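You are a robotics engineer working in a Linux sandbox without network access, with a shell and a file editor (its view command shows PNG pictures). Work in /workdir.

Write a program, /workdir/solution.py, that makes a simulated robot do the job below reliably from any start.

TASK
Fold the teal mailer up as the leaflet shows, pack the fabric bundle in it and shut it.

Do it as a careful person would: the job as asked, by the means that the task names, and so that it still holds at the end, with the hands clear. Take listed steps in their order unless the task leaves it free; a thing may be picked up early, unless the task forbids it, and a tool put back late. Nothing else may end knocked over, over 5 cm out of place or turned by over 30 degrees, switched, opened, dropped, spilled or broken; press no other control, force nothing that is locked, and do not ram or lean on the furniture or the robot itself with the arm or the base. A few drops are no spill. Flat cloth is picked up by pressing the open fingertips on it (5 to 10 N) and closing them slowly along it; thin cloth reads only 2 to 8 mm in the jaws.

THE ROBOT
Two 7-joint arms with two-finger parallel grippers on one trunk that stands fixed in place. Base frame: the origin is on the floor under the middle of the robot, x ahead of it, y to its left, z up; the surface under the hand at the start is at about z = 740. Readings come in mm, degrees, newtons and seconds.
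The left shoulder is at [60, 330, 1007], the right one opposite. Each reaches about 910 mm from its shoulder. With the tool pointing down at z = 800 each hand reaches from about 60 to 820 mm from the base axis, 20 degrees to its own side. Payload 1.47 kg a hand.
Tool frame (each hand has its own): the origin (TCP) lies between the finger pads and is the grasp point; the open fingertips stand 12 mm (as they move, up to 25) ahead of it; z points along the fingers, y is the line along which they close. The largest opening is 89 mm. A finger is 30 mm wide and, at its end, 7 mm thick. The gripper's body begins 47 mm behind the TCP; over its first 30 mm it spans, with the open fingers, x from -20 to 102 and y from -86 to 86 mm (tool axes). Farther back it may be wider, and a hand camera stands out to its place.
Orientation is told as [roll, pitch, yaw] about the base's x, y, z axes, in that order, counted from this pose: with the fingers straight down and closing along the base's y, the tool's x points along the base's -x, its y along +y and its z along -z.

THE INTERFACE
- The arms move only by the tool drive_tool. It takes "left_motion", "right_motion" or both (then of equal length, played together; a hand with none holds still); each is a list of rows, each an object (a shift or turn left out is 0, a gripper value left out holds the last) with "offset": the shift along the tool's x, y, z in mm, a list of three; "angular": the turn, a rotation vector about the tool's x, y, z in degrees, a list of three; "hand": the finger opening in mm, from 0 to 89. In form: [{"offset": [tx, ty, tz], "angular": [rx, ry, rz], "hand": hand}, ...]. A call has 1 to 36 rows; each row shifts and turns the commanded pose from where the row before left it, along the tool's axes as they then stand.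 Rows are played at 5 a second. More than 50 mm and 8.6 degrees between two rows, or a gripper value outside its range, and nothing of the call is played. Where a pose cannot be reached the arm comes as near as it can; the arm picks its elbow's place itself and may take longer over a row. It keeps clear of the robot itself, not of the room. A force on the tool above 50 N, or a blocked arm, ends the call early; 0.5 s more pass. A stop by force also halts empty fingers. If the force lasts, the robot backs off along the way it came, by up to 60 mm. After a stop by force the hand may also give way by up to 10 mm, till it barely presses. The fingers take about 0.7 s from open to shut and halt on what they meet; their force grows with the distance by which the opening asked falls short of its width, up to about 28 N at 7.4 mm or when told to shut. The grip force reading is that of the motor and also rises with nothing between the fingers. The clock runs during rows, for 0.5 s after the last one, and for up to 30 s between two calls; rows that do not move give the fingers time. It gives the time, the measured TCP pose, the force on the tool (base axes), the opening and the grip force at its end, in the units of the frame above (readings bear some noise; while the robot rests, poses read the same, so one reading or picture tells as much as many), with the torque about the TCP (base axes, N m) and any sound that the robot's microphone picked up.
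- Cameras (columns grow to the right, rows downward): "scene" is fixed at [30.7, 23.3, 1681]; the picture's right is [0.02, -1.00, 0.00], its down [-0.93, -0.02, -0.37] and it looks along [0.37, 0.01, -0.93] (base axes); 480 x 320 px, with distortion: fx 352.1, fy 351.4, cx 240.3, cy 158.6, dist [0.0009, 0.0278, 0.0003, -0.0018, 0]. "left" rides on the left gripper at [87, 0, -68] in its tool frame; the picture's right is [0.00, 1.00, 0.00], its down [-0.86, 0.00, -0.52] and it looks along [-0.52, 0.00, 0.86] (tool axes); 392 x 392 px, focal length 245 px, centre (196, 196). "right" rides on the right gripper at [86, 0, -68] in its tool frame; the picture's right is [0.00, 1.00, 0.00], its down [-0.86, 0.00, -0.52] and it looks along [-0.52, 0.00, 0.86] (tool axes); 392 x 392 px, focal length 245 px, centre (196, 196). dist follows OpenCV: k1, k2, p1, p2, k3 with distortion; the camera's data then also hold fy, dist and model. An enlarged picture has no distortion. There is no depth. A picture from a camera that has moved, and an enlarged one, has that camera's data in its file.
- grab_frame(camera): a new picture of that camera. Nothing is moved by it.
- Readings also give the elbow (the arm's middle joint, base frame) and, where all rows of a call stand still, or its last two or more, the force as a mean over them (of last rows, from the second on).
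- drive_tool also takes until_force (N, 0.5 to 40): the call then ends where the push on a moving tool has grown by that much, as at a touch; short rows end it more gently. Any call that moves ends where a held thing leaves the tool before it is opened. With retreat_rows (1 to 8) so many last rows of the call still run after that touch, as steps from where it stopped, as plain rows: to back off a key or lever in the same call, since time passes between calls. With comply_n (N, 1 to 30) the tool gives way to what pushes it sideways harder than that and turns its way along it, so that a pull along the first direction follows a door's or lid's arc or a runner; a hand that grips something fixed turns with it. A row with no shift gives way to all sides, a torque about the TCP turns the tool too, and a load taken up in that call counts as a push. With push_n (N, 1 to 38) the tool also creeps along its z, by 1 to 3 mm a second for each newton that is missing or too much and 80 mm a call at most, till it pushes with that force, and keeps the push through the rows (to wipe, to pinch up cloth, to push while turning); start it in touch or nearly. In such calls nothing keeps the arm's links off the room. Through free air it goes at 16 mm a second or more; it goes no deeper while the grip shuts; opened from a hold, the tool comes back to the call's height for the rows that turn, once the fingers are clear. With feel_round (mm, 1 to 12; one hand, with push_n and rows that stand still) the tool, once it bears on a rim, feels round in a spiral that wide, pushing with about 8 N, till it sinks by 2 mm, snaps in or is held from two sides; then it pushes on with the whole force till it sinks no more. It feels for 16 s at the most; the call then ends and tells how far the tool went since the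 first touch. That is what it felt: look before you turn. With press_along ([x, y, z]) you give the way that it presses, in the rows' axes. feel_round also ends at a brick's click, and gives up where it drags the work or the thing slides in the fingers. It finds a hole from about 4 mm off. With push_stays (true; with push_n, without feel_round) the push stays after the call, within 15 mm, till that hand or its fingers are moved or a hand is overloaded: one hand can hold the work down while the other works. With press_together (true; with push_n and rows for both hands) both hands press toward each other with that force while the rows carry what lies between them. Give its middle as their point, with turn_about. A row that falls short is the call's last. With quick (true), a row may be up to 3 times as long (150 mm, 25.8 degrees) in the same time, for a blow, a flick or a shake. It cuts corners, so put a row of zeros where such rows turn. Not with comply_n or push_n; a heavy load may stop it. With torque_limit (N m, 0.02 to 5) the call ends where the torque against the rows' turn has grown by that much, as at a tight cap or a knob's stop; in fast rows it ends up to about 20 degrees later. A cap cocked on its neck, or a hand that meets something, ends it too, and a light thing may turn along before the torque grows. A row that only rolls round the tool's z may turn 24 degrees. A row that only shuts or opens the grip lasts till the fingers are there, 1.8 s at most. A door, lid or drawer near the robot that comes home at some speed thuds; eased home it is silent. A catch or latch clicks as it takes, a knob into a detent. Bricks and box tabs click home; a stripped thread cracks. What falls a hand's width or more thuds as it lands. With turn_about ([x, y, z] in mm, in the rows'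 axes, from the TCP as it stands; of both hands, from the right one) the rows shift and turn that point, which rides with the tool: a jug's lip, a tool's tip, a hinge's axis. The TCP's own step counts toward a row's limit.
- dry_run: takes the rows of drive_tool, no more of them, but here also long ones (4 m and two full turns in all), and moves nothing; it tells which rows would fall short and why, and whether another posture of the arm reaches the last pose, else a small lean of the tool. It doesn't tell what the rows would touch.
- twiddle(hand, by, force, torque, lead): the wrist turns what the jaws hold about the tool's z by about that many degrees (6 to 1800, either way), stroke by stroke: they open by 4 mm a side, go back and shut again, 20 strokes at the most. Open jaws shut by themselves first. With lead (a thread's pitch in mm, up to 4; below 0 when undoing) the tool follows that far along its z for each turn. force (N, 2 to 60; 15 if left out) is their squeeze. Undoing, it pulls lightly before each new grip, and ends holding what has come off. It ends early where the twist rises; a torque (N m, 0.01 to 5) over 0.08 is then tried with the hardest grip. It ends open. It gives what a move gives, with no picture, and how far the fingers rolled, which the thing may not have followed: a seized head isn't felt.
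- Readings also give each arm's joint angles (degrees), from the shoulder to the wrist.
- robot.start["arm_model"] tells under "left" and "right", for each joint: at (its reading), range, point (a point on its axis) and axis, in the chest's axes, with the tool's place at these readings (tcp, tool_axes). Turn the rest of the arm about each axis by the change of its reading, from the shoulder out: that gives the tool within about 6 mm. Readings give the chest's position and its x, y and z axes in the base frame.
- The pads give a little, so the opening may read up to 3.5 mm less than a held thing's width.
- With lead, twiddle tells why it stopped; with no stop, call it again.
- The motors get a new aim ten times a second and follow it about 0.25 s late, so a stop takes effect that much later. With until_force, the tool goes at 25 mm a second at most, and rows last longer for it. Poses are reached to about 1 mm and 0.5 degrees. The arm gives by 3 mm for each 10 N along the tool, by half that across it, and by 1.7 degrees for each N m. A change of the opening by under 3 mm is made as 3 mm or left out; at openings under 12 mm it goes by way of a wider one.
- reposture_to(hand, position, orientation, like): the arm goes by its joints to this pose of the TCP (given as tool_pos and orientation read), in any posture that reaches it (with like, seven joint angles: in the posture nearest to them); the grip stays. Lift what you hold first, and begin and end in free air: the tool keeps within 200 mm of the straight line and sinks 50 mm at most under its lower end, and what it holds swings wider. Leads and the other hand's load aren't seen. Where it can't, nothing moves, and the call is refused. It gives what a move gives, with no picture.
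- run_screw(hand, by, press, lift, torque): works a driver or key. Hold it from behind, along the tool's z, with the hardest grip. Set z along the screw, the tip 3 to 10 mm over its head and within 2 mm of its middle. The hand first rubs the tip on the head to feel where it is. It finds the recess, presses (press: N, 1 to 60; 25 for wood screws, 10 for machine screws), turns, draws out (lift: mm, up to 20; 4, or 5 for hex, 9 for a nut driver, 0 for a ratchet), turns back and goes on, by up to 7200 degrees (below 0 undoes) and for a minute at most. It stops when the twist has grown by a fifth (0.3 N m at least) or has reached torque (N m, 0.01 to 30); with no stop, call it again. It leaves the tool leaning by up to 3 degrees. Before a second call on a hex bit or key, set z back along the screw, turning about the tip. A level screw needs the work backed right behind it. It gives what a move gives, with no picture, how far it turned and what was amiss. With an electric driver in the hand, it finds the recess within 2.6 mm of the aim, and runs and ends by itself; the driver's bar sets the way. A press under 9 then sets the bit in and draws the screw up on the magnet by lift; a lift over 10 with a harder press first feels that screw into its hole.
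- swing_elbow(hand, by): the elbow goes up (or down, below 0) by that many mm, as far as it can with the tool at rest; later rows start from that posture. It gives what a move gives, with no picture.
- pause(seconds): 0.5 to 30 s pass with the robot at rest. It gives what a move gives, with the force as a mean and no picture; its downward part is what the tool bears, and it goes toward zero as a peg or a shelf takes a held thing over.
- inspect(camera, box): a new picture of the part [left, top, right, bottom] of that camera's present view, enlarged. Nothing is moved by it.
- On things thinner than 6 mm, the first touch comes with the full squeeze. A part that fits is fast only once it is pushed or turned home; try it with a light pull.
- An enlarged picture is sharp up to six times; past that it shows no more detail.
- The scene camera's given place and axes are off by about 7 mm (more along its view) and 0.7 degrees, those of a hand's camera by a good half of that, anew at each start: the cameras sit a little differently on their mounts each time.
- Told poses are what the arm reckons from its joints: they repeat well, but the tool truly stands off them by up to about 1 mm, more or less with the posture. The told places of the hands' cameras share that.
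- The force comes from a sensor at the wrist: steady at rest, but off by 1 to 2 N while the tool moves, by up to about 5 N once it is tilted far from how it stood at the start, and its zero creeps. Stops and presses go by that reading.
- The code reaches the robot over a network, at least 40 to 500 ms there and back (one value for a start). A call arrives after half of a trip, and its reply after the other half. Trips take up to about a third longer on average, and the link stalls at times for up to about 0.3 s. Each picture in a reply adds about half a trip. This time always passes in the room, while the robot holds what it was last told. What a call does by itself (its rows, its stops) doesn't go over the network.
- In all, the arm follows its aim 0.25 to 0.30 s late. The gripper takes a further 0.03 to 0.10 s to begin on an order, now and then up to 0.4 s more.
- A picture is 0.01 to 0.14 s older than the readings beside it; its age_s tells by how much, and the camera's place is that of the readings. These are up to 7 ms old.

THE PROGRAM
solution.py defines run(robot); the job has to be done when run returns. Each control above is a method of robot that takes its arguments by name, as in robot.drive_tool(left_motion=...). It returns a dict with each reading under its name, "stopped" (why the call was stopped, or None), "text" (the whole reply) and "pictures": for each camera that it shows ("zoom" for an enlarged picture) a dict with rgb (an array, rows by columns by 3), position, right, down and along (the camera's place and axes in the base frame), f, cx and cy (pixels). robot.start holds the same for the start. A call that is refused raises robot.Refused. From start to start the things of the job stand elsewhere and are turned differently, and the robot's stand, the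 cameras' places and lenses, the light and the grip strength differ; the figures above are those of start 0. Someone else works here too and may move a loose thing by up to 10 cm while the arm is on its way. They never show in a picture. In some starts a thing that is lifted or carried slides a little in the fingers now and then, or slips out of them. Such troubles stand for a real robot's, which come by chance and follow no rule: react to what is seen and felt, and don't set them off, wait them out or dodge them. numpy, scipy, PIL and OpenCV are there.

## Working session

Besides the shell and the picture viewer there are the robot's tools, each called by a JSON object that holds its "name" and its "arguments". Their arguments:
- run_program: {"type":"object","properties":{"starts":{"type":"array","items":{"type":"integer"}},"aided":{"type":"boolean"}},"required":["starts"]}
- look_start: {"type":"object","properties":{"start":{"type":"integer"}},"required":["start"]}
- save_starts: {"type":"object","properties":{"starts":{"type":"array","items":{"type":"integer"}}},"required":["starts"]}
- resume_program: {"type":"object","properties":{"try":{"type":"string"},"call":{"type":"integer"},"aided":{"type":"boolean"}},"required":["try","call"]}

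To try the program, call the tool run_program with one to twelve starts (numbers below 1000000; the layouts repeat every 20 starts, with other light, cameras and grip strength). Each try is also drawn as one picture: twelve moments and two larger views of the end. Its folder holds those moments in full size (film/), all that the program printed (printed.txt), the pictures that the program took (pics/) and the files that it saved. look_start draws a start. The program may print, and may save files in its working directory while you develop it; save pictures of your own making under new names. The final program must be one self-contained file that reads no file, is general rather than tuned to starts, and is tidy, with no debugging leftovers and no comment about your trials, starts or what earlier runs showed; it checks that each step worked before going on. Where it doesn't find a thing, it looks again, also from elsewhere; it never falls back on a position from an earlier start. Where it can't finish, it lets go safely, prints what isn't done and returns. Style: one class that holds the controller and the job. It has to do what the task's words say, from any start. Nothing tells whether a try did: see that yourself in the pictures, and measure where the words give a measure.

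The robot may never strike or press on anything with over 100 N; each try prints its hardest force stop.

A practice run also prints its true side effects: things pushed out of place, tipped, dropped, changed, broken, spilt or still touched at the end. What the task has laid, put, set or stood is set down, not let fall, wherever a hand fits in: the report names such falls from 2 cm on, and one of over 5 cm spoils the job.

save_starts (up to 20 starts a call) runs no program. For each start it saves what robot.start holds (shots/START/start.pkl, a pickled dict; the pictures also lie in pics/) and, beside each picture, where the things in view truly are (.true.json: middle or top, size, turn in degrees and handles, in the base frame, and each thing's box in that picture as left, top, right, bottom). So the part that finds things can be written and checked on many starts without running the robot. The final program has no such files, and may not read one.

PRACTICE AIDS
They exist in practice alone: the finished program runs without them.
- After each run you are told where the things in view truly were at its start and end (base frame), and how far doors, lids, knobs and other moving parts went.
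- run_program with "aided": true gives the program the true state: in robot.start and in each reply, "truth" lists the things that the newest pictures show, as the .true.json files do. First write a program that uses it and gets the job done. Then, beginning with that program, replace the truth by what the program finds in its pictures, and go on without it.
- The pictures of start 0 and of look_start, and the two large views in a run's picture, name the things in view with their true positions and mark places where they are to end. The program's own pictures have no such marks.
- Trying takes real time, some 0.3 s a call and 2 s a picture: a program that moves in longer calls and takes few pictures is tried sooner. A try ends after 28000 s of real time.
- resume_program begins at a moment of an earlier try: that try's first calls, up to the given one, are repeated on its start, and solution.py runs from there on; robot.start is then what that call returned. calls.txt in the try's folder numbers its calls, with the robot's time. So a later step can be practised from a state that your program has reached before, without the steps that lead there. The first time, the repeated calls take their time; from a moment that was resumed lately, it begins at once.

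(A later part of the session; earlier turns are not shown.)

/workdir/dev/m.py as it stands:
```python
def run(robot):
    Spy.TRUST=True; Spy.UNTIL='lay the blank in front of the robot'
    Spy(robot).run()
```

{"name": "run_program", "arguments": {"starts": [2,3,12], "aided": true}}

```text
start 2: the program ran to its end; ended at 76 s after 51 calls; force stops 1, the hardest at 55 N; side effects: none; picture: runs/054_start2/film.png
truly, at the start (base frame, mm): teal mailer middle [419.0, 33.0, 741.0], turned 11.0 degrees; fabric bundle middle [565.0, -135.0, 755.0], turned -44.0 degrees; teal mailer inside top [418.0, 37.0, 743.0], turned 11.0 degrees; teal mailer back wall middle [404.0, 109.0, 741.0], turned to -0.0 degrees (shut 90.0, open 0.0); teal mailer lid middle [389.0, 184.0, 741.0], turned to -0.0 degrees (shut 90.0, open 0.0); teal mailer right back ear middle [525.0, 132.0, 741.0], turned to 0.0 degrees (shut 90.0, open 0.0); teal mailer right lid wing middle [495.0, 207.0, 741.0], turned to 0.0 degrees (shut 90.0, open 0.0); teal mailer right outer wall middle [543.0, 58.0, 741.0], turned to 0.0 degrees (shut 90.0, open 0.0); teal mailer right wall top middle [570.0, 64.0, 741.0], turned to 0.0 degrees (shut 90.0, open 0.0); teal mailer tuck flap middle [375.0, 255.0, 741.0], turned to -0.0 degrees (shut 90.0, open 0.0); teal mailer right inner wall middle [596.0, 69.0, 741.0], turned to 0.0 degrees (shut 90.0, open 0.0); teal mailer left lid wing middle [282.0, 164.0, 741.0], turned to 0.0 degrees (shut 90.0, open 0.0); teal mailer left back ear middle [283.0, 84.0, 741.0], turned to 0.0 degrees (shut 90.0, open 0.0); teal mailer front wall middle [434.0, -42.0, 741.0], turned to 0.0 degrees (shut 90.0, open 0.0); teal mailer right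 front ear middle [555.0, -17.0, 741.0], turned to -0.0 degrees (shut 90.0, open 0.0); teal mailer left outer wall middle [294.0, 8.0, 741.0], turned to -0.0 degrees (shut 90.0, open 0.0)
truly, at the end (base frame, mm): teal mailer middle [419.0, 33.0, 741.0], turned 11.0 degrees; fabric bundle middle [531.0, -256.0, 755.0], turned -45.0 degrees; teal mailer inside top [418.0, 37.0, 743.0], turned 11.0 degrees; teal mailer left front ear middle [313.0, -66.0, 741.0], turned to -0.0 degrees (shut 90.0, open 0.0); teal mailer back wall middle [404.0, 109.0, 741.0], turned to -0.0 degrees (shut 90.0, open 0.0); teal mailer lid middle [389.0, 184.0, 741.0], turned to -0.0 degrees (shut 90.0, open 0.0); teal mailer front wall middle [434.0, -42.0, 741.0], turned to 0.0 degrees (shut 90.0, open 0.0); teal mailer right lid wing middle [495.0, 207.0, 741.0], turned to 0.0 degrees (shut 90.0, open 0.0); teal mailer right back ear middle [525.0, 132.0, 741.0], turned to 0.0 degrees (shut 90.0, open 0.0); teal mailer left outer wall middle [294.0, 8.0, 741.0], turned to -0.0 degrees (shut 90.0, open 0.0); teal mailer left wall top middle [268.0, 3.0, 741.0], turned to -0.0 degrees (shut 90.0, open 0.0); teal mailer tuck flap middle [375.0, 255.0, 741.0], turned to -0.0 degrees (shut 90.0, open 0.0); teal mailer right outer wall middle [543.0, 58.0, 741.0], turned to 0.0 degrees (shut 90.0, open 0.0); teal mailer left inner wall middle [242.0, -2.0, 741.0], turned to -0.0 degrees (shut 90.0, open 0.0); teal mailer right wall top middle [570.0, 64.0, 741.0], turned to 0.0 degrees (shut 90.0, open 0.0); teal mailer left lid wing middle [282.0, 164.0, 741.0], turned to 0.0 degrees (shut 90.0, open 0.0)
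truly, parts that move: teal mailer back wall turns from 90 (shut) to 0 (open) degrees: -0 at the start, -0 to -0 on the way, -0 at the end; teal mailer lid turns from 90 (shut) to 0 (open) degrees: -0 at the start, -0 to -0 on the way, -0 at the end; teal mailer right back ear turns from 90 (shut) to 0 (open) degrees: 0 at the start, 0 to 0 on the way, 0 at the end; teal mailer right lid wing turns from 90 (shut) to 0 (open) degrees: 0 at the start, 0 to 0 on the way, 0 at the end; teal mailer right outer wall turns from 90 (shut) to 0 (open) degrees: 0 at the start, 0 to 0 on the way, 0 at the end; teal mailer right wall top turns from 90 (shut) to 0 (open) degrees: 0 at the start, 0 to 0 on the way, 0 at the end; teal mailer tuck flap turns from 90 (shut) to 0 (open) degrees: -0 at the start, -0 to -0 on the way, -0 at the end; teal mailer right inner wall turns from 90 (shut) to 0 (open) degrees: 0 at the start, 0 to 0 on the way, 0 at the end
Trouble while trying to lay the blank in front of the robot: stopped in row 6 (right hand): the force on the tool passed its limit at 55 N (the readings are from after the stop); the commanded pose is now the measured one
Trouble while trying to lay the blank in front of the robot: a pose is out of reach
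Trouble while trying to lay the blank in front of the robot: a pose is out of reach
Not done: lay the blank in front of the robot, and all that follows it (three tries did not do it).

start 3: the program ran to its end; ended at 62 s after 40 calls; force stops 0; side effects: none; picture: runs/054_start3/film.png
truly, at the start (base frame, mm): teal mailer middle [351.0, 117.0, 741.0], turned -124.0 degrees; fabric bundle middle [409.0, -164.0, 755.0], turned 4.0 degrees; teal mailer inside top [354.0, 114.0, 743.0], turned -124.0 degrees; teal mailer left back ear middle [483.0, 175.0, 741.0], turned to 0.0 degrees (shut 90.0, open 0.0); teal mailer left wall top middle [438.0, 243.0, 741.0], turned to 0.0 degrees (shut 90.0, open 0.0); teal mailer left inner wall middle [453.0, 265.0, 741.0], turned to 0.0 degrees (shut 90.0, open 0.0); teal mailer left outer wall middle [423.0, 221.0, 741.0], turned to 0.0 degrees (shut 90.0, open 0.0); teal mailer left lid wing middle [540.0, 119.0, 741.0], turned to 0.0 degrees (shut 90.0, open 0.0); teal mailer left front ear middle [358.0, 261.0, 741.0], turned to -0.0 degrees (shut 90.0, open 0.0); teal mailer back wall middle [415.0, 73.0, 741.0], turned to -0.0 degrees (shut 90.0, open 0.0); teal mailer lid middle [477.0, 30.0, 741.0], turned to -0.0 degrees (shut 90.0, open 0.0); teal mailer right lid wing middle [417.0, -61.0, 741.0], turned to 0.0 degrees (shut 90.0, open 0.0); teal mailer front wall middle [287.0, 160.0, 741.0], turned to 0.0 degrees (shut 90.0, open 0.0); leaflet middle [714.0, 35.0, 873.0], turned -104.0 degrees; teal mailer tuck flap middle [537.0, -11.0, 741.0], turned to -0.0 degrees (shut 90.0, open 0.0); teal mailer right back ear middle [344.0, -28.0, 741.0], turned to 0.0 degrees (shut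 90.0, open 0.0)
truly, at the end (base frame, mm): teal mailer middle [320.0, 2.0, 742.0], turned -91.0 degrees; fabric bundle middle [489.0, -254.0, 755.0], turned 4.0 degrees; teal mailer inside top [324.0, 2.0, 743.0], turned -91.0 degrees; teal mailer left back ear middle [398.0, 124.0, 742.0], turned to 0.0 degrees (shut 90.0, open 0.0); teal mailer right back ear middle [394.0, -123.0, 742.0], turned to 0.1 degrees (shut 90.0, open 0.0); teal mailer right lid wing middle [473.0, -110.0, 742.0], turned to 0.0 degrees (shut 90.0, open 0.0); teal mailer left lid wing middle [477.0, 108.0, 742.0], turned to 0.0 degrees (shut 90.0, open 0.0); teal mailer left outer wall middle [322.0, 129.0, 742.0], turned to 0.0 degrees (shut 90.0, open 0.0); teal mailer left wall top middle [322.0, 156.0, 742.0], turned to -0.0 degrees (shut 90.0, open 0.0); teal mailer right outer wall middle [318.0, -125.0, 742.0], turned to -0.0 degrees (shut 90.0, open 0.0); teal mailer right wall top middle [317.0, -152.0, 742.0], turned to 0.0 degrees (shut 90.0, open 0.0); teal mailer left inner wall middle [323.0, 182.0, 742.0], turned to -0.0 degrees (shut 90.0, open 0.0); teal mailer right inner wall middle [317.0, -178.0, 742.0], turned to 0.0 degrees (shut 90.0, open 0.0); teal mailer back wall middle [397.0, 0.0, 742.0], turned to -0.0 degrees (shut 90.0, open 0.0); teal mailer lid middle [473.0, -1.0, 742.0], turned to 0.0 degrees (shut 90.0, open 0.0); teal mailer left front ear middle [246.0, 126.0, 742.0], turned to 0.0 degrees (shut 90.0, open 0.0)
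truly, parts that move: teal mailer left back ear turns from 90 (shut) to 0 (open) degrees: 0 at the start, 0 to 0 on the way, 0 at the end; teal mailer left wall top turns from 90 (shut) to 0 (open) degrees: 0 at the start, 0 to 0 on the way, -0 at the end; teal mailer left inner wall turns from 90 (shut) to 0 (open) degrees: 0 at the start, 0 to 0 on the way, -0 at the end; teal mailer left outer wall turns from 90 (shut) to 0 (open) degrees: 0 at the start, 0 to 0 on the way, 0 at the end; teal mailer left lid wing turns from 90 (shut) to 0 (open) degrees: 0 at the start, 0 to 0 on the way, 0 at the end; teal mailer left front ear turns from 90 (shut) to 0 (open) degrees: -0 at the start, -0 to -0 on the way, 0 at the end; teal mailer back wall turns from 90 (shut) to 0 (open) degrees: -0 at the start, -0 to -0 on the way, -0 at the end; teal mailer lid turns from 90 (shut) to 0 (open) degrees: -0 at the start, -0 to -0 on the way, 0 at the end
The mailer is folded, packed and shut.

start 12: the program ran to its end; ended at 94 s after 51 calls; force stops 0; side effects: none; picture: runs/054_start12/film.png
truly, at the start (base frame, mm): teal mailer middle [353.0, 68.0, 741.0], turned -62.0 degrees; fabric bundle middle [438.0, -305.0, 755.0], turned -49.0 degrees; teal mailer inside top [356.0, 70.0, 743.0], turned -62.0 degrees; teal mailer lid middle [488.0, 139.0, 741.0], turned to -0.0 degrees (shut 90.0, open 0.0); teal mailer back wall middle [421.0, 104.0, 741.0], turned to -0.0 degrees (shut 90.0, open 0.0); teal mailer left lid wing middle [439.0, 236.0, 741.0], turned to 0.0 degrees (shut 90.0, open 0.0); teal mailer left back ear middle [363.0, 212.0, 741.0], turned to 0.0 degrees (shut 90.0, open 0.0); teal mailer tuck flap middle [553.0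, 173.0, 741.0], turned to -0.0 degrees (shut 90.0, open 0.0); teal mailer left outer wall middle [294.0, 180.0, 741.0], turned to 0.0 degrees (shut 90.0, open 0.0); teal mailer left wall top middle [281.0, 204.0, 741.0], turned to 0.0 degrees (shut 90.0, open 0.0); teal mailer right lid wing middle [540.0, 44.0, 741.0], turned to 0.0 degrees (shut 90.0, open 0.0); teal mailer left inner wall middle [269.0, 227.0, 741.0], turned to 0.0 degrees (shut 90.0, open 0.0); teal mailer right back ear middle [477.0, -6.0, 741.0], turned to 0.0 degrees (shut 90.0, open 0.0); teal mailer front wall middle [284.0, 32.0, 741.0], turned to 0.0 degrees (shut 90.0, open 0.0); teal mailer left front ear middle [228.0, 142.0, 741.0], turned to -0.0 degrees (shut 90.0, open 0.0); teal mailer right inner wall middle [436.0, -92.0, 741.0], turned to 0.0 degrees (shut 90.0, open 0.0)
truly, at the end (base frame, mm): teal mailer middle [362.0, 1.0, 742.0], turned -89.0 degrees; fabric bundle middle [536.0, -254.0, 755.0], turned -50.0 degrees; teal mailer inside top [366.0, 1.0, 743.0], turned -89.0 degrees; teal mailer left back ear middle [436.0, 126.0, 742.0], turned to 0.0 degrees (shut 90.0, open 0.0); teal mailer right back ear middle [441.0, -121.0, 742.0], turned to 0.0 degrees (shut 90.0, open 0.0); teal mailer left lid wing middle [515.0, 113.0, 742.0], turned to 0.1 degrees (shut 90.0, open 0.0); teal mailer right lid wing middle [519.0, -105.0, 742.0], turned to 0.0 degrees (shut 90.0, open 0.0); teal mailer right outer wall middle [365.0, -126.0, 742.0], turned to 0.0 degrees (shut 90.0, open 0.0); teal mailer left outer wall middle [360.0, 128.0, 742.0], turned to 0.0 degrees (shut 90.0, open 0.0); teal mailer right wall top middle [365.0, -153.0, 742.0], turned to -0.0 degrees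 (shut 90.0, open 0.0); teal mailer left wall top middle [359.0, 155.0, 742.0], turned to -0.0 degrees (shut 90.0, open 0.0); teal mailer right inner wall middle [366.0, -179.0, 742.0], turned to -0.0 degrees (shut 90.0, open 0.0); teal mailer left inner wall middle [359.0, 181.0, 742.0], turned to -0.0 degrees (shut 90.0, open 0.0); teal mailer back wall middle [440.0, 3.0, 742.0], turned to 0.0 degrees (shut 90.0, open 0.0); teal mailer lid middle [516.0, 4.0, 741.0], turned to 0.0 degrees (shut 90.0, open 0.0); teal mailer right front ear middle [289.0, -123.0, 742.0], turned to 0.2 degrees (shut 90.0, open 0.0)
truly, parts that move: teal mailer lid turns from 90 (shut) to 0 (open) degrees: -0 at the start, -0 to -0 on the way, 0 at the end; teal mailer back wall turns from 90 (shut) to 0 (open) degrees: -0 at the start, -0 to -0 on the way, 0 at the end; teal mailer left lid wing turns from 90 (shut) to 0 (open) degrees: 0 at the start, 0 to 0.1 on the way, 0.1 at the end; teal mailer left back ear turns from 90 (shut) to 0 (open) degrees: 0 at the start, 0 to 0 on the way, 0 at the end; teal mailer tuck flap turns from 90 (shut) to 0 (open) degrees: -0 at the start, -0 to -0 on the way, -0 at the end; teal mailer left outer wall turns from 90 (shut) to 0 (open) degrees: 0 at the start, 0 to 0 on the way, 0 at the end; teal mailer left wall top turns from 90 (shut) to 0 (open) degrees: 0 at the start, 0 to 0 on the way, -0 at the end; teal mailer right lid wing turns from 90 (shut) to 0 (open) degrees: 0 at the start, 0 to 0 on the way, 0 at the end
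The mailer is folded, packed and shut.
```

```bash
cd /workdir; ls; wc -l job/*.py dev/spy.py dev/m.py; cat mk.sh; cat job/a_shapes.py
```

```text
__pycache__
a.png
all.png
b.png
dev
job
mk.sh
pics
runs
shots
show.sh
solution.py
start0
  246 job/a_shapes.py
  196 job/b_motion.py
   98 job/c_eyes.py
  101 job/d_survey.py
  468 job/e_steps.py
   54 job/f_job.py
    2 job/z_run.py
   68 dev/spy.py
    3 dev/m.py
 1236 total
#!/bin/bash
# mk.sh dev -> development build; mk.sh -> final build
cd /workdir
if [ "$1" = dev ]; then cat job/[a-y]_*.py dev/spy.py dev/m.py > solution.py; else cat job/[a-z]_*.py > solution.py; fi
python3 -m py_compile solution.py
"""Folds the teal mailer up, packs the fabric bundle in it and shuts it.

Lengths are in mm, angles in degrees, forces in N; poses are 4 x 4 matrices. The mailer's frame has its origin on
the table under the middle of the floor panel, with u toward the lid, v to the left and z up. Every fold is written
for a working left hand and a helping right hand; the other side of the mailer uses the mirror image.
"""
import re
from collections import namedtuple

import cv2
import numpy as np
from scipy.optimize import least_squares
from scipy.spatial.transform import Rotation

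TABLE = 740.0
HALF_CARD = 1.5
WIDE = 89
BUNDLE_LENGTH, BUNDLE_WIDTH, BUNDLE_HEIGHT = 104, 52, 29
SIGN = {'left': 1, 'right': -1}
U, V, Z = np.eye(3)
MIRROR = np.diag([1.0, -1.0, 1.0, 1.0])
POINTING_DOWN = np.diag([-1.0, 1.0, -1.0, 1.0])

Step = namedtuple('Step', 'pose grip rows', defaults=(None, None, 1))
Flap = namedtuple('Flap', 'hinge out inward length')
Panel = namedtuple('Panel', 'parent hinge out outline')
Edges = namedtuple('Edges', 'panel point along out cut')
View = namedtuple('View', 'camera eye focal centre rgb')
REST = Step()


def cos(degrees):
    return np.cos(np.radians(degrees))


def sin(degrees):
    return np.sin(np.radians(degrees))


def wrapped(degrees, least=-180):
    return (degrees - least) % 360 + least


def unit(vectors):
    return vectors / np.linalg.norm(vectors, axis=-1, keepdims=True)


def dot(a, b):
    return (a * b).sum(-1)


def shift(u=0.0, v=0.0, z=0.0):
    pose = np.eye(4)
    pose[:3, 3] = u, v, z
    return pose


def turn(axis, degrees, about=(0, 0, 0)):
    pose = np.eye(4)
    pose[:3, :3] = cv2.Rodrigues(np.radians(degrees) * np.asarray(axis, float))[0]
    pose[:3, 3] = about - pose[:3, :3] @ about
    return pose


def carried(pose, points):
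    return np.asarray(points, float) @ pose[:3, :3].T + pose[:3, 3]


def frame_at(x, y, yaw=0.0):
    return shift(x, y, TABLE) @ turn(Z, yaw)


def tool(yaw, lean=0.0, toward=0.0):
    """The tool pointing down, turned by yaw, its top leaning toward a compass direction of the frame."""
    return turn((-sin(toward), cos(toward), 0), lean) @ turn(Z, yaw) @ POINTING_DOWN


def tip_reach(grip):
    """How far the fingertips stand ahead of the TCP; the fingers swing on parallel links."""
    return np.sqrt(55.0 ** 2 - (grip / 2 - 9) ** 2) - 29.9


def tip_at(point, attitude, grip, x=0.0, y=0.0, rows=1):
    """The step that brings the place (x, y) of the fingertips' plane to a point."""
    return Step(shift(*point) @ attitude @ shift(-x, -y, -tip_reach(grip)), grip, rows)


def moved(step, u=0.0, v=0.0, z=0.0, rows=1):
    return Step(shift(u, v, z) @ step.pose, step.grip, rows)


def mirrored(step):
    return step._replace(pose=MIRROR @ step.pose @ MIRROR)


def finger_points(grip, fingers=(-1, 1), height=45):
    """Points on the pads and the slanted backs of the fingers, in the tool's frame."""
    x, side, back, up = np.meshgrid((-15, -7, 0, 7, 15), fingers, (0, 1), np.arange(0, height, 1.5))
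    return np.stack([x, side * (grip / 2 + back * (6 + 0.42 * up)), tip_reach(grip) - up], -1).reshape(-1, 3)


def flap_axes(flap, angle):
    """The way along a flap that is folded by angle, and the normal of its outer face."""
    return cos(angle) * flap.out + sin(angle) * flap.inward, sin(angle) * flap.out - cos(angle) * flap.inward


def flap_point(flap, angle, radius, off=HALF_CARD):
    along, outer = flap_axes(flap, angle)
    return flap.hinge + radius * along + off * outer


def laid_on(flap, angle, radius, attitude, grip, x=0.0, y=0.0, fingers=(-1, 1), height=45):
    """The step that lays the fingers against a flap's outer face, with the tips at radius from its hinge."""
    along, outer = flap_axes(flap, angle)
    points = carried(attitude, finger_points(grip, fingers, height) - (x, y, tip_reach(grip)))
    deepest = (points[points @ along + radius <= flap.length] @ outer).min()
    return tip_at(flap_point(flap, angle, radius, HALF_CARD - deepest), attitude, grip, x, y)


def blank_panels():
    """The mailer's panels as they lie flat, parents before their children."""
    def across(half):
        return half + [(u, -v) for u, v in reversed(half)]

    def along(half):
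        return half + [(-u, v) for u, v in reversed(half)]

    notch = [(-101 + 11 * cos(a), 11 * sin(a)) for a in (15, 50, 90)]
    panels = {
        'floor': Panel(None, (0, 0), U, across([(-54, 103.2), (54, 103.2)])),
        'front wall': Panel('floor', (-54, 0), -U, across(notch + [(-101, 99.8), (-54, 99.8)])),
        'back wall': Panel('floor', (54, 0), U, across([(54, 99.8), (101, 99.8)])),
        'lid': Panel('back wall', (101, 0), U, across([(101, 92), (205.7, 92)])),
        'tuck': Panel('lid', (205.7, 0), U, across([(205.7, 88), (230, 88), (243, 82), (248, 70)])),
    }
    ear = [(58, 99.8), (100, 99.8), (98, 126), (83, 152), (61, 152)]
    wing = [(106, 92), (116, 110), (126, 120), (150, 132), (188, 132), (201, 118), (201, 92)]
    inner_wall = along([(53, 157), (49, 204), (38, 204), (36, 207), (21, 207), (19, 204)])
    for side, sign in SIGN.items():
        for name, parent, hinge, outline in (
                ('front ear', 'front wall', 99.8, [(-u, v) for u, v in ear]),
                ('back ear', 'back wall', 99.8, ear),
                ('wing', 'lid', 92, wing),
                ('outer wall', 'floor', 103.2, along([(56, 103.2), (56, 150.2)])),
                ('wall top', f'{side} outer wall', 150.2, along([(54, 150.2), (54, 157)])),
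                ('inner wall', f'{side} wall top', 157, inner_wall)):
            panels[f'{side} {name}'] = Panel(parent, (0, sign * hinge), sign * V, [(u, sign * v) for u, v in outline])
    return panels


PANELS = blank_panels()
MAP_SIZE = 520


def panel_map():
    """Which panel lies at each square millimetre of the flat blank; -1 stands for none."""
    labels = np.full((MAP_SIZE, MAP_SIZE), -1, np.int32)
    for index, panel in enumerate(PANELS.values()):
        cv2.fillPoly(labels, [np.round(np.array(panel.outline) + MAP_SIZE // 2).astype(np.int32)], index)
    return labels


PANEL_MAP = panel_map()


def panel_at(points):
    cells = np.clip(np.round(points[..., :2]) + MAP_SIZE // 2, 0, MAP_SIZE - 1).astype(int)
    return PANEL_MAP[cells[..., 1], cells[..., 0]]


def blank_edges(spacing=4.0):
    """Points along the cut edges and the creases of all panels."""
    rows = []
    for index, panel in enumerate(PANELS.values()):
        corners = np.array([(u, v, HALF_CARD) for u, v in panel.outline])
        sense = np.sign(cv2.contourArea(corners[:, :2].astype(np.float32), oriented=True))
        for start, end in zip(corners, np.roll(corners, -1, 0)):
            count = int(np.linalg.norm(end - start) / spacing)
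            along = unit(end - start)
            out = sense * np.cross(along, Z)
            for point in np.linspace(start, end, 2 * count + 1)[1::2]:
                rows.append((index, point, along, out, panel_at(point + 1.2 * out) < 0))
    return Edges(*map(np.array, zip(*rows)))


EDGES = blank_edges()


def panel_poses(frame, angles):
    """Where each panel of the flat blank goes when the creases are folded by these angles."""
    poses = {}
    for name, panel in PANELS.items():
        axis = (panel.out[1], -panel.out[0], 0)
        poses[name] = poses.get(panel.parent, frame) @ turn(axis, angles[name], (*panel.hinge, HALF_CARD))
    return np.array(list(poses.values()))


def first_hit(poses, eye, points):
    """How far toward each point, as a share of the way, the ray from the eye first meets a panel."""
    nearest = np.full(len(points), np.inf)
    for index, back in enumerate(np.linalg.inv(poses)):
        start = carried(back, eye)
        rays = carried(back, points) - start
        share = (HALF_CARD - start[2]) / (rays[:, 2] + 1e-9)
        meets = (share > 0) & (panel_at(start + share[:, None] * rays) == index)
        nearest[meets] = np.minimum(nearest, share)[meets]
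    return nearest


def visible_edges(poses, eye):
    """The edges at which the teal face ends as seen from the eye: panel, point on the blank, way along, way out."""
    turns, places = poses[EDGES.panel, :3, :3], poses[EDGES.panel, :3, 3]
    point, along, out = (np.einsum('nij,nj->ni', turns, part) for part in (EDGES.point, EDGES.along, EDGES.out))
    point, normal = point + places, turns[:, :, 2]
    distance = np.linalg.norm(eye - point, axis=1)
    to_eye = unit(eye - point)
    aside = unit(np.cross(along, to_eye))
    aside *= np.where(dot(aside, out) < 0, -1, 1)[:, None]
    near_face = normal * np.sign(dot(normal, to_eye))[:, None]
    point += HALF_CARD * np.where(EDGES.cut[:, None], near_face, aside)
    hidden = np.minimum(first_hit(poses, eye, point), first_hit(poses, eye, point - 3 * aside)) < 1 - 9 / distance
    outline = np.isinf(first_hit(poses, eye, point + 3 * aside)) & np.isinf(first_hit(poses, eye, point + 6 * aside))
    shows_flutes = EDGES.cut & (dot(out, to_eye) > 0.5)
    broad = (np.abs(dot(normal, to_eye)) > 0.12) | ~EDGES.cut
    keep = ~hidden & broad & (outline | shows_flutes)
    flat = np.einsum('nji,nj->ni', turns, point - places)
    return EDGES.panel[keep], flat[keep], point[keep], along[keep], aside[keep]


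def colours_at(view, eye, points):
    """The colours that a picture shows at these points; NaN outside it."""
    seen = carried(np.linalg.inv(eye), points)
    pixels = (seen[..., :2] / np.maximum(seen[..., 2:], 1.0) * view.focal + view.centre - 0.5).astype(np.float32)
    grid = pixels.reshape(-1, pixels.shape[-2], 2)
    colours = cv2.remap(view.rgb, grid, None, cv2.INTER_LINEAR, borderValue=(np.nan,) * 3)
    return colours.reshape(*points.shape)


def tealness(rgb):
    return (rgb[..., 1] - rgb[..., 0]) / (rgb[..., 1] + rgb[..., 0] + 12)


def pinkness(rgb):
    return (rgb[..., 0] + rgb[..., 2] - 2 * rgb[..., 1]) / (rgb[..., 0] + rgb[..., 2] + 2 * rgb[..., 1] + 24)
```

```bash
cd /workdir; cat job/b_motion.py job/c_eyes.py
```

```text
class MailerJob:
    """The two-arm controller, its eyes and the steps of the job. A step that goes wrong raises RuntimeError."""

    def __init__(self, robot):
        self.robot = robot
        self.reading = dict(robot.start)
        self.aim = {hand: self.measured(hand) for hand in SIGN}
        self.mounts = {camera: np.zeros(6) for camera in ('left', 'right', 'scene')}
        self.place = None
        self.angles = dict.fromkeys(PANELS, 0.0)
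        self.views = []
        self.table_edge = None
        self.clicks = 0
        self.holder = None
        self.hand, self.helper, self.flip, self.frame = 'left', 'right', np.eye(4), frame_at(0, 0)

    # Moving the hands

    def work_with(self, hand, frame=None):
        """Chooses the working hand and the frame, by default the mailer's, that the next steps are given in."""
        self.hand, self.helper = hand, 'right' if hand == 'left' else 'left'
        self.flip = np.eye(4) if hand == 'left' else MIRROR
        self.frame = (frame_at(*self.place) if frame is None else frame) @ self.flip

    def measured(self, hand):
        pose = shift(*self.reading[f'{hand}_tool_pos'])
        pose[:3, :3] = Rotation.from_euler('xyz', self.reading[f'{hand}_orientation'], degrees=True).as_matrix()
        return pose @ POINTING_DOWN

    def in_base(self, pose):
        return self.frame @ pose @ self.flip

    def in_frame(self, pose):
        return np.linalg.inv(self.frame) @ pose @ self.flip

    def aimed(self, hand):
        return Step(self.in_frame(self.aim[hand]))

    def opening(self, hand):
        return self.reading[f'{hand}_opening']

    def force(self, hand):
        return np.array(self.reading[f'{hand}_force']) @ self.frame[:3, :3]

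    def fingertip(self, hand, x=0.0, y=0.0):
        return carried(self.in_frame(self.measured(hand)), (x, y, tip_reach(self.opening(hand))))

    def note(self, reply):
        self.reading.update(reply)
        self.clicks += sum(line.count('click') for line in reply['text'].splitlines() if line.startswith('heard'))
        return reply

    def settle(self):
        """Takes the poses that the hands have as the commanded ones."""
        self.aim = {hand: self.measured(hand) for hand in SIGN}

    @staticmethod
    def between(start, goal, rows):
        """The poses, one for each row, that lead from start to goal."""
        way = goal[:3, 3] - start[:3, 3]
        spin = Rotation.from_matrix(start[:3, :3].T @ goal[:3, :3]).as_rotvec(degrees=True)
        rows = max(rows, int(np.ceil(max(np.linalg.norm(way) / 45, np.linalg.norm(spin) / 8.3))))
        return [shift(*way * row / rows) @ start @ turn(spin, row / rows) for row in range(1, rows + 1)]

    def plan(self, hand, way):
        rows = [(self.aim[hand], None)]
        for step in way:
            goal = rows[-1][0] if step.pose is None else self.in_base(step.pose)
            rows += [(pose, step.grip) for pose in self.between(rows[-1][0], goal, step.rows)]
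        return rows[1:]

    def motion(self, hand, plan):
        rows = []
        for pose, grip in plan:
            change = np.linalg.inv(self.aim[hand]) @ pose
            self.aim[hand] = pose
            rows.append({'offset': change[:3, 3].tolist(),
                         'angular': Rotation.from_matrix(change[:3, :3]).as_rotvec(degrees=True).tolist()})
            if grip is not None:
                rows[-1]['hand'] = float(grip)
        return rows

    def move(self, way=(), other=(), until_force=None, carrying=False):
        """Plays the working hand's way and the helper's together; tells whether until_force ended it."""
        plans = {hand: self.plan(hand, steps) for hand, steps in ((self.hand, way), (self.helper, other)) if steps}
        options = {'until_force': until_force} if until_force else {}
        resumed = 0
        while plans and all(plans.values()):
            length = max(map(len, plans.values()))
            plans = {hand: plan + plan[-1:] * (length - len(plan)) for hand, plan in plans.items()}
            motions = {f'{hand}_motion': self.motion(hand, plan[:36]) for hand, plan in plans.items()}
            reply = self.note(self.robot.drive_tool(**motions, **options))
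            if 'out of reach' in reply['text']:
                self.settle()
                raise RuntimeError('a pose is out of reach')
            if not reply['stopped']:
                plans = {hand: plan[36:] for hand, plan in plans.items()}
                continue
            wanted = {hand: plans.get(hand, [(self.aim[hand], None)] * length) for hand in SIGN}
            self.settle()
            if 'held thing' in reply['stopped'] and not carrying and resumed < 4:
                # Card that slides out from between the fingers is part of folding, so both hands carry on.
                resumed += 1
                found = re.search(r'row (\d+)', reply['stopped'])
                row = min(int(found.group(1)) - 1, length - 1) if found else 0
                plans = {hand: [(pose, plan[row][1]) for pose in self.between(self.aim[hand], plan[row][0], 3)]
                         + plan[row + 1:] for hand, plan in wanted.items()}
            elif until_force and 'held thing' not in reply['stopped']:
                return True
            else:
                raise RuntimeError(reply['stopped'])
        return False

    def nudge(self, hand, by):
        steps = [moved(self.aimed(hand), *by, rows=2), REST]
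        self.move(*((steps, ()) if hand == self.hand else ((), steps)))

    def push(self, hand, way, force, stiffness):
        """Steps along way until the hand pushes with that force."""
        for _ in range(6):
            missing = force + self.force(hand) @ way
            if abs(missing) < max(1.0, 0.15 * force):
                return
            self.nudge(hand, way * np.clip(missing / stiffness, -4, 4))
        if -self.force(hand) @ way < force / 2:
            raise RuntimeError('the fingers meet nothing to push on')

    def hold_down(self, holder, force):
        """The helper pins the mailer to the table; holder is its step with the fingertips at the table's height."""
        self.holder = holder
        pressed = Step(moved(holder, z=3).pose @ shift(z=force / 2.6), holder.grip, 3)
        self.move(other=[moved(holder, z=4, rows=4), pressed, REST])
        self.even_out(force)

    def even_out(self, force):
        """Makes the helper press straight down, so that the mailer has no pull to the side."""
        for _ in range(4):
            felt = self.force(self.helper)
            sideways = felt * (1, 1, 0)
            if abs(felt[2] - force) < 0.12 * force and np.linalg.norm(sideways) < 0.12 * force:
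                return
            deeper = self.aimed(self.helper).pose[:3, 2] * np.clip((force - felt[2]) / 2.4, -5, 5)
            self.nudge(self.helper, deeper + sideways / 2.2)
        if self.force(self.helper)[2] < force / 2:
            raise RuntimeError('the mailer is not held down')

    def holder_off(self, height):
        grip = min(WIDE, self.holder.grip + 8)
        return [moved(self.holder, z=3, rows=3)._replace(grip=grip), Step(moved(self.holder, z=height).pose, None, 2)]

    def own_yaw(self, hand, pose):
        """A hand's yaw counted as for the left hand; at 325 the wrist meets its stop."""
        return wrapped(SIGN[hand] * np.degrees(np.arctan2(-pose[0, 1], pose[1, 1])), -35)

    def reposture(self, hand, position, own_yaw):
        """Turns a hand by the arm's joints, which also brings the elbow back to its usual place."""
        self.note(self.robot.reposture_to(hand=hand, position=[float(part) for part in position],
                                          orientation=[0, 0, float(wrapped(SIGN[hand] * own_yaw))],
                                          like=[18, -10, 0, 130, 0, 60, float(own_yaw) - 162]))
        self.settle()

    def fly(self, step=None, other=None, height=250):
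        """Takes free hands over everything on the table and down to these steps."""
        goals = {hand: goal for hand, goal in ((self.hand, step), (self.helper, other)) if goal}
        yaws = {hand: self.own_yaw(hand, self.in_base(goal.pose)) for hand, goal in goals.items()}
        turning = {hand: shift(330, SIGN[hand] * 210, TABLE + 290) for hand in goals
                   if abs(yaws[hand] - self.own_yaw(hand, self.aim[hand])) > 100}
        ways = {hand: [self.lifted(self.aimed(hand), height)] for hand in goals}
        if turning:
            for hand, spot in turning.items():
                ways[hand].append(Step(self.in_frame(spot @ tool(SIGN[hand] * self.own_yaw(hand, self.aim[hand])))))
            self.move(ways.get(self.hand, ()), ways.get(self.helper, ()))
            for hand, spot in turning.items():
                self.reposture(hand, spot[:3, 3], yaws[hand])
            ways = {hand: [] for hand in goals}
        for hand, goal in goals.items():
            ways[hand] += [self.lifted(goal, height), goal]
        self.move(ways.get(self.hand, ()), ways.get(self.helper, ()))
        self.settle()

    @staticmethod
    def lifted(step, height):
        return moved(step, z=max(0.0, height - step.pose[2, 3]))

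    def let_go(self):
        """Opens the jaws a little and draws both hands back along their fingers, the working hand first."""
        self.settle()
        for hand in (self.hand, self.helper):
            pose = self.aimed(hand).pose
            steps = [Step(None, min(WIDE, self.opening(hand) + 14), 2), Step(pose @ shift(z=-80), None, 6)]
            try:
                if pose[2, 3] < 230:
                    self.move(*((steps, ()) if hand == self.hand else ((), steps)))
            except RuntimeError as trouble:
                print(f'The {hand} hand did not come free: {trouble}')

    # Seeing

    def look(self, camera):
        picture = self.note(self.robot.grab_frame(camera=camera))['pictures'][camera]
        eye = shift(*picture['position'])
        eye[:3, :3] = np.array([picture[axis] for axis in ('right', 'down', 'along')]).T
        return View(camera, eye, picture['f'], np.array([picture['cx'], picture['cy']]),
                    cv2.GaussianBlur(picture['rgb'].astype(np.float32), (0, 0), 0.5))

    def eye(self, view, mounts=None):
        """A camera's pose, corrected for how it truly sits on its mount."""
        mount = (mounts or self.mounts)[view.camera]
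        return view.eye @ shift(*mount[:3]) @ turn(mount[3:], 1.0)

    def look_round(self, yaw=None, height=260):
        """Lifts both hands to either side of the mailer and takes a picture with each."""
        self.work_with('left', frame_at(np.clip(self.place[0], 300, 450), np.clip(self.place[1], -60, 60)))
        steps = []
        for hand in SIGN:
            own = yaw if yaw is not None else (0, 0, 180, 270, 270)[round(self.own_yaw(hand, self.aim[hand]) / 90)]
            steps.append(Step(shift(20 - 80 * cos(own), 125, height) @ tool(own), WIDE))
        self.fly(steps[0], mirrored(steps[1]))
        self.move([REST], [REST])
        self.views = [self.look(hand) for hand in SIGN]

    def search(self, views, xs, ys, yaws):
        """The place among these at which most of the mailer falls on teal."""
        cells = np.stack(np.meshgrid(np.arange(-96, 250, 22), np.arange(-198, 200, 22), HALF_CARD), -1).reshape(-1, 3)
        cells = cells[panel_at(cells) >= 0]
        poses = panel_poses(np.eye(4), self.angles)[panel_at(cells)]
        points = np.einsum('nij,nj->ni', poses[:, :3, :3], cells) + poses[:, :3, 3]
        spots = np.array([(x, y, 0) for x in xs for y in ys])
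        best = []
        for yaw in yaws:
            placed = spots[:, None] + carried(frame_at(0, 0, yaw), points)
            score = sum((tealness(colours_at(view, self.eye(view), placed)) > 0.15).mean(1) for view in views)
            best.append((score.max() / len(views), *spots[score.argmax(), :2], yaw))
        return max(best)[0], np.array(max(best)[1:], float)

    def find_edges(self, view, poses, reach):
        """Looks for the mailer's edges within reach of where they should be.

        Gives each edge point's panel and place on the blank, the plane through the camera on which it was seen,
        and how far off that is; the last is infinite where nothing was seen.
        """
        eye = self.eye(view)
        panel, flat, point, along, aside = visible_edges(poses, eye[:3, 3])
        offsets = np.arange(-reach - 2, reach + 2.1, 0.5)
        colours = colours_at(view, eye, point[:, None] + offsets[:, None] * aside[:, None])
        teal = tealness(colours)
        on_finger = ((colours.max(-1) < 0.4 * np.median(view.rgb.max(-1))) & (teal < 0.1)).mean(1) > 0.55
        in_view = ~np.isnan(teal).any(1) & ~on_finger
        green = np.nan_to_num(colours[..., 1] - colours[..., 0])
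        step = green[:, :-4] - green[:, 4:]
        clear = (teal[:, :-8] > 0.12) & (teal[:, 8:] < 0.7 * teal[:, :-8])
        merit = np.where(clear, step[:, 2:-2], 0) * (1 - 0.6 * (offsets[4:-4] / reach) ** 2)
        rows, peak = np.arange(len(point)), merit.argmax(1)
        window = peak[:, None] + np.arange(5)
        weights = np.maximum(step[rows[:, None], window] - 0.5 * step[rows, peak + 2][:, None], 1e-6)
        off = (weights * offsets[2:-2][window]).sum(1) / weights.sum(1)
        planes = unit(np.cross(along, point + off[:, None] * aside - eye[:3, 3]))
        planes *= np.sign(dot(planes, aside))[:, None]
        off[merit[rows, peak] < 4] = np.inf
        return panel[in_view], flat[in_view], (planes @ eye[:3, :3])[in_view], off[in_view]

    def agreement(self, views, angles, within=2.0):
        """How many edge points of the mailer, folded like this, the pictures bear out, and how many they deny."""
        poses = panel_poses(frame_at(*self.place), angles)
        near = np.concatenate([np.abs(self.find_edges(view, poses, within + 1)[3]) < within for view in views])
        return near.sum(), (~near).sum()

    def fit(self, views, reach, creases=(), cameras=()):
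        """Refines the mailer's place, the angles of these creases and the mounts of these cameras."""
        poses = panel_poses(frame_at(*self.place), self.angles)
        found = [self.find_edges(view, poses, reach) for view in views]
        found = [[part[np.isfinite(edges[3])] for part in edges[:3]] for edges in found]
        start = np.concatenate([self.place, [self.angles[name] for name in creases],
                                *[self.mounts[camera] for camera in cameras]])
        usual = np.concatenate([start[:3 + len(creases)], np.zeros(6 * len(cameras))])
        spread = np.array([30, 30, 10] + [4] * len(creases) + [3, 3, 3, 0.4, 0.4, 0.4] * len(cameras))
        scale = max(0.6, reach / 5)

        def unpack(values):
            mounts = values[3 + len(creases):].reshape(-1, 6)
            return (values[:3], {**self.angles, **dict(zip(creases, values[3:]))},
                    {**self.mounts, **dict(zip(cameras, mounts))})

        def misfit(values):
            place, angles, mounts = unpack(values)
            placed = panel_poses(frame_at(*place), angles)
            parts = [(values - usual) / spread]
            for view, (panel, flat, planes) in zip(views, found):
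                seen = (np.linalg.inv(self.eye(view, mounts)) @ placed)[panel]
                parts.append(dot(planes, np.einsum('nij,nj->ni', seen[:, :3, :3], flat) + seen[:, :3, 3]) / scale)
            return np.concatenate(parts)

        self.place, self.angles, self.mounts = unpack(least_squares(misfit, start, loss='cauchy', max_nfev=12).x)
```

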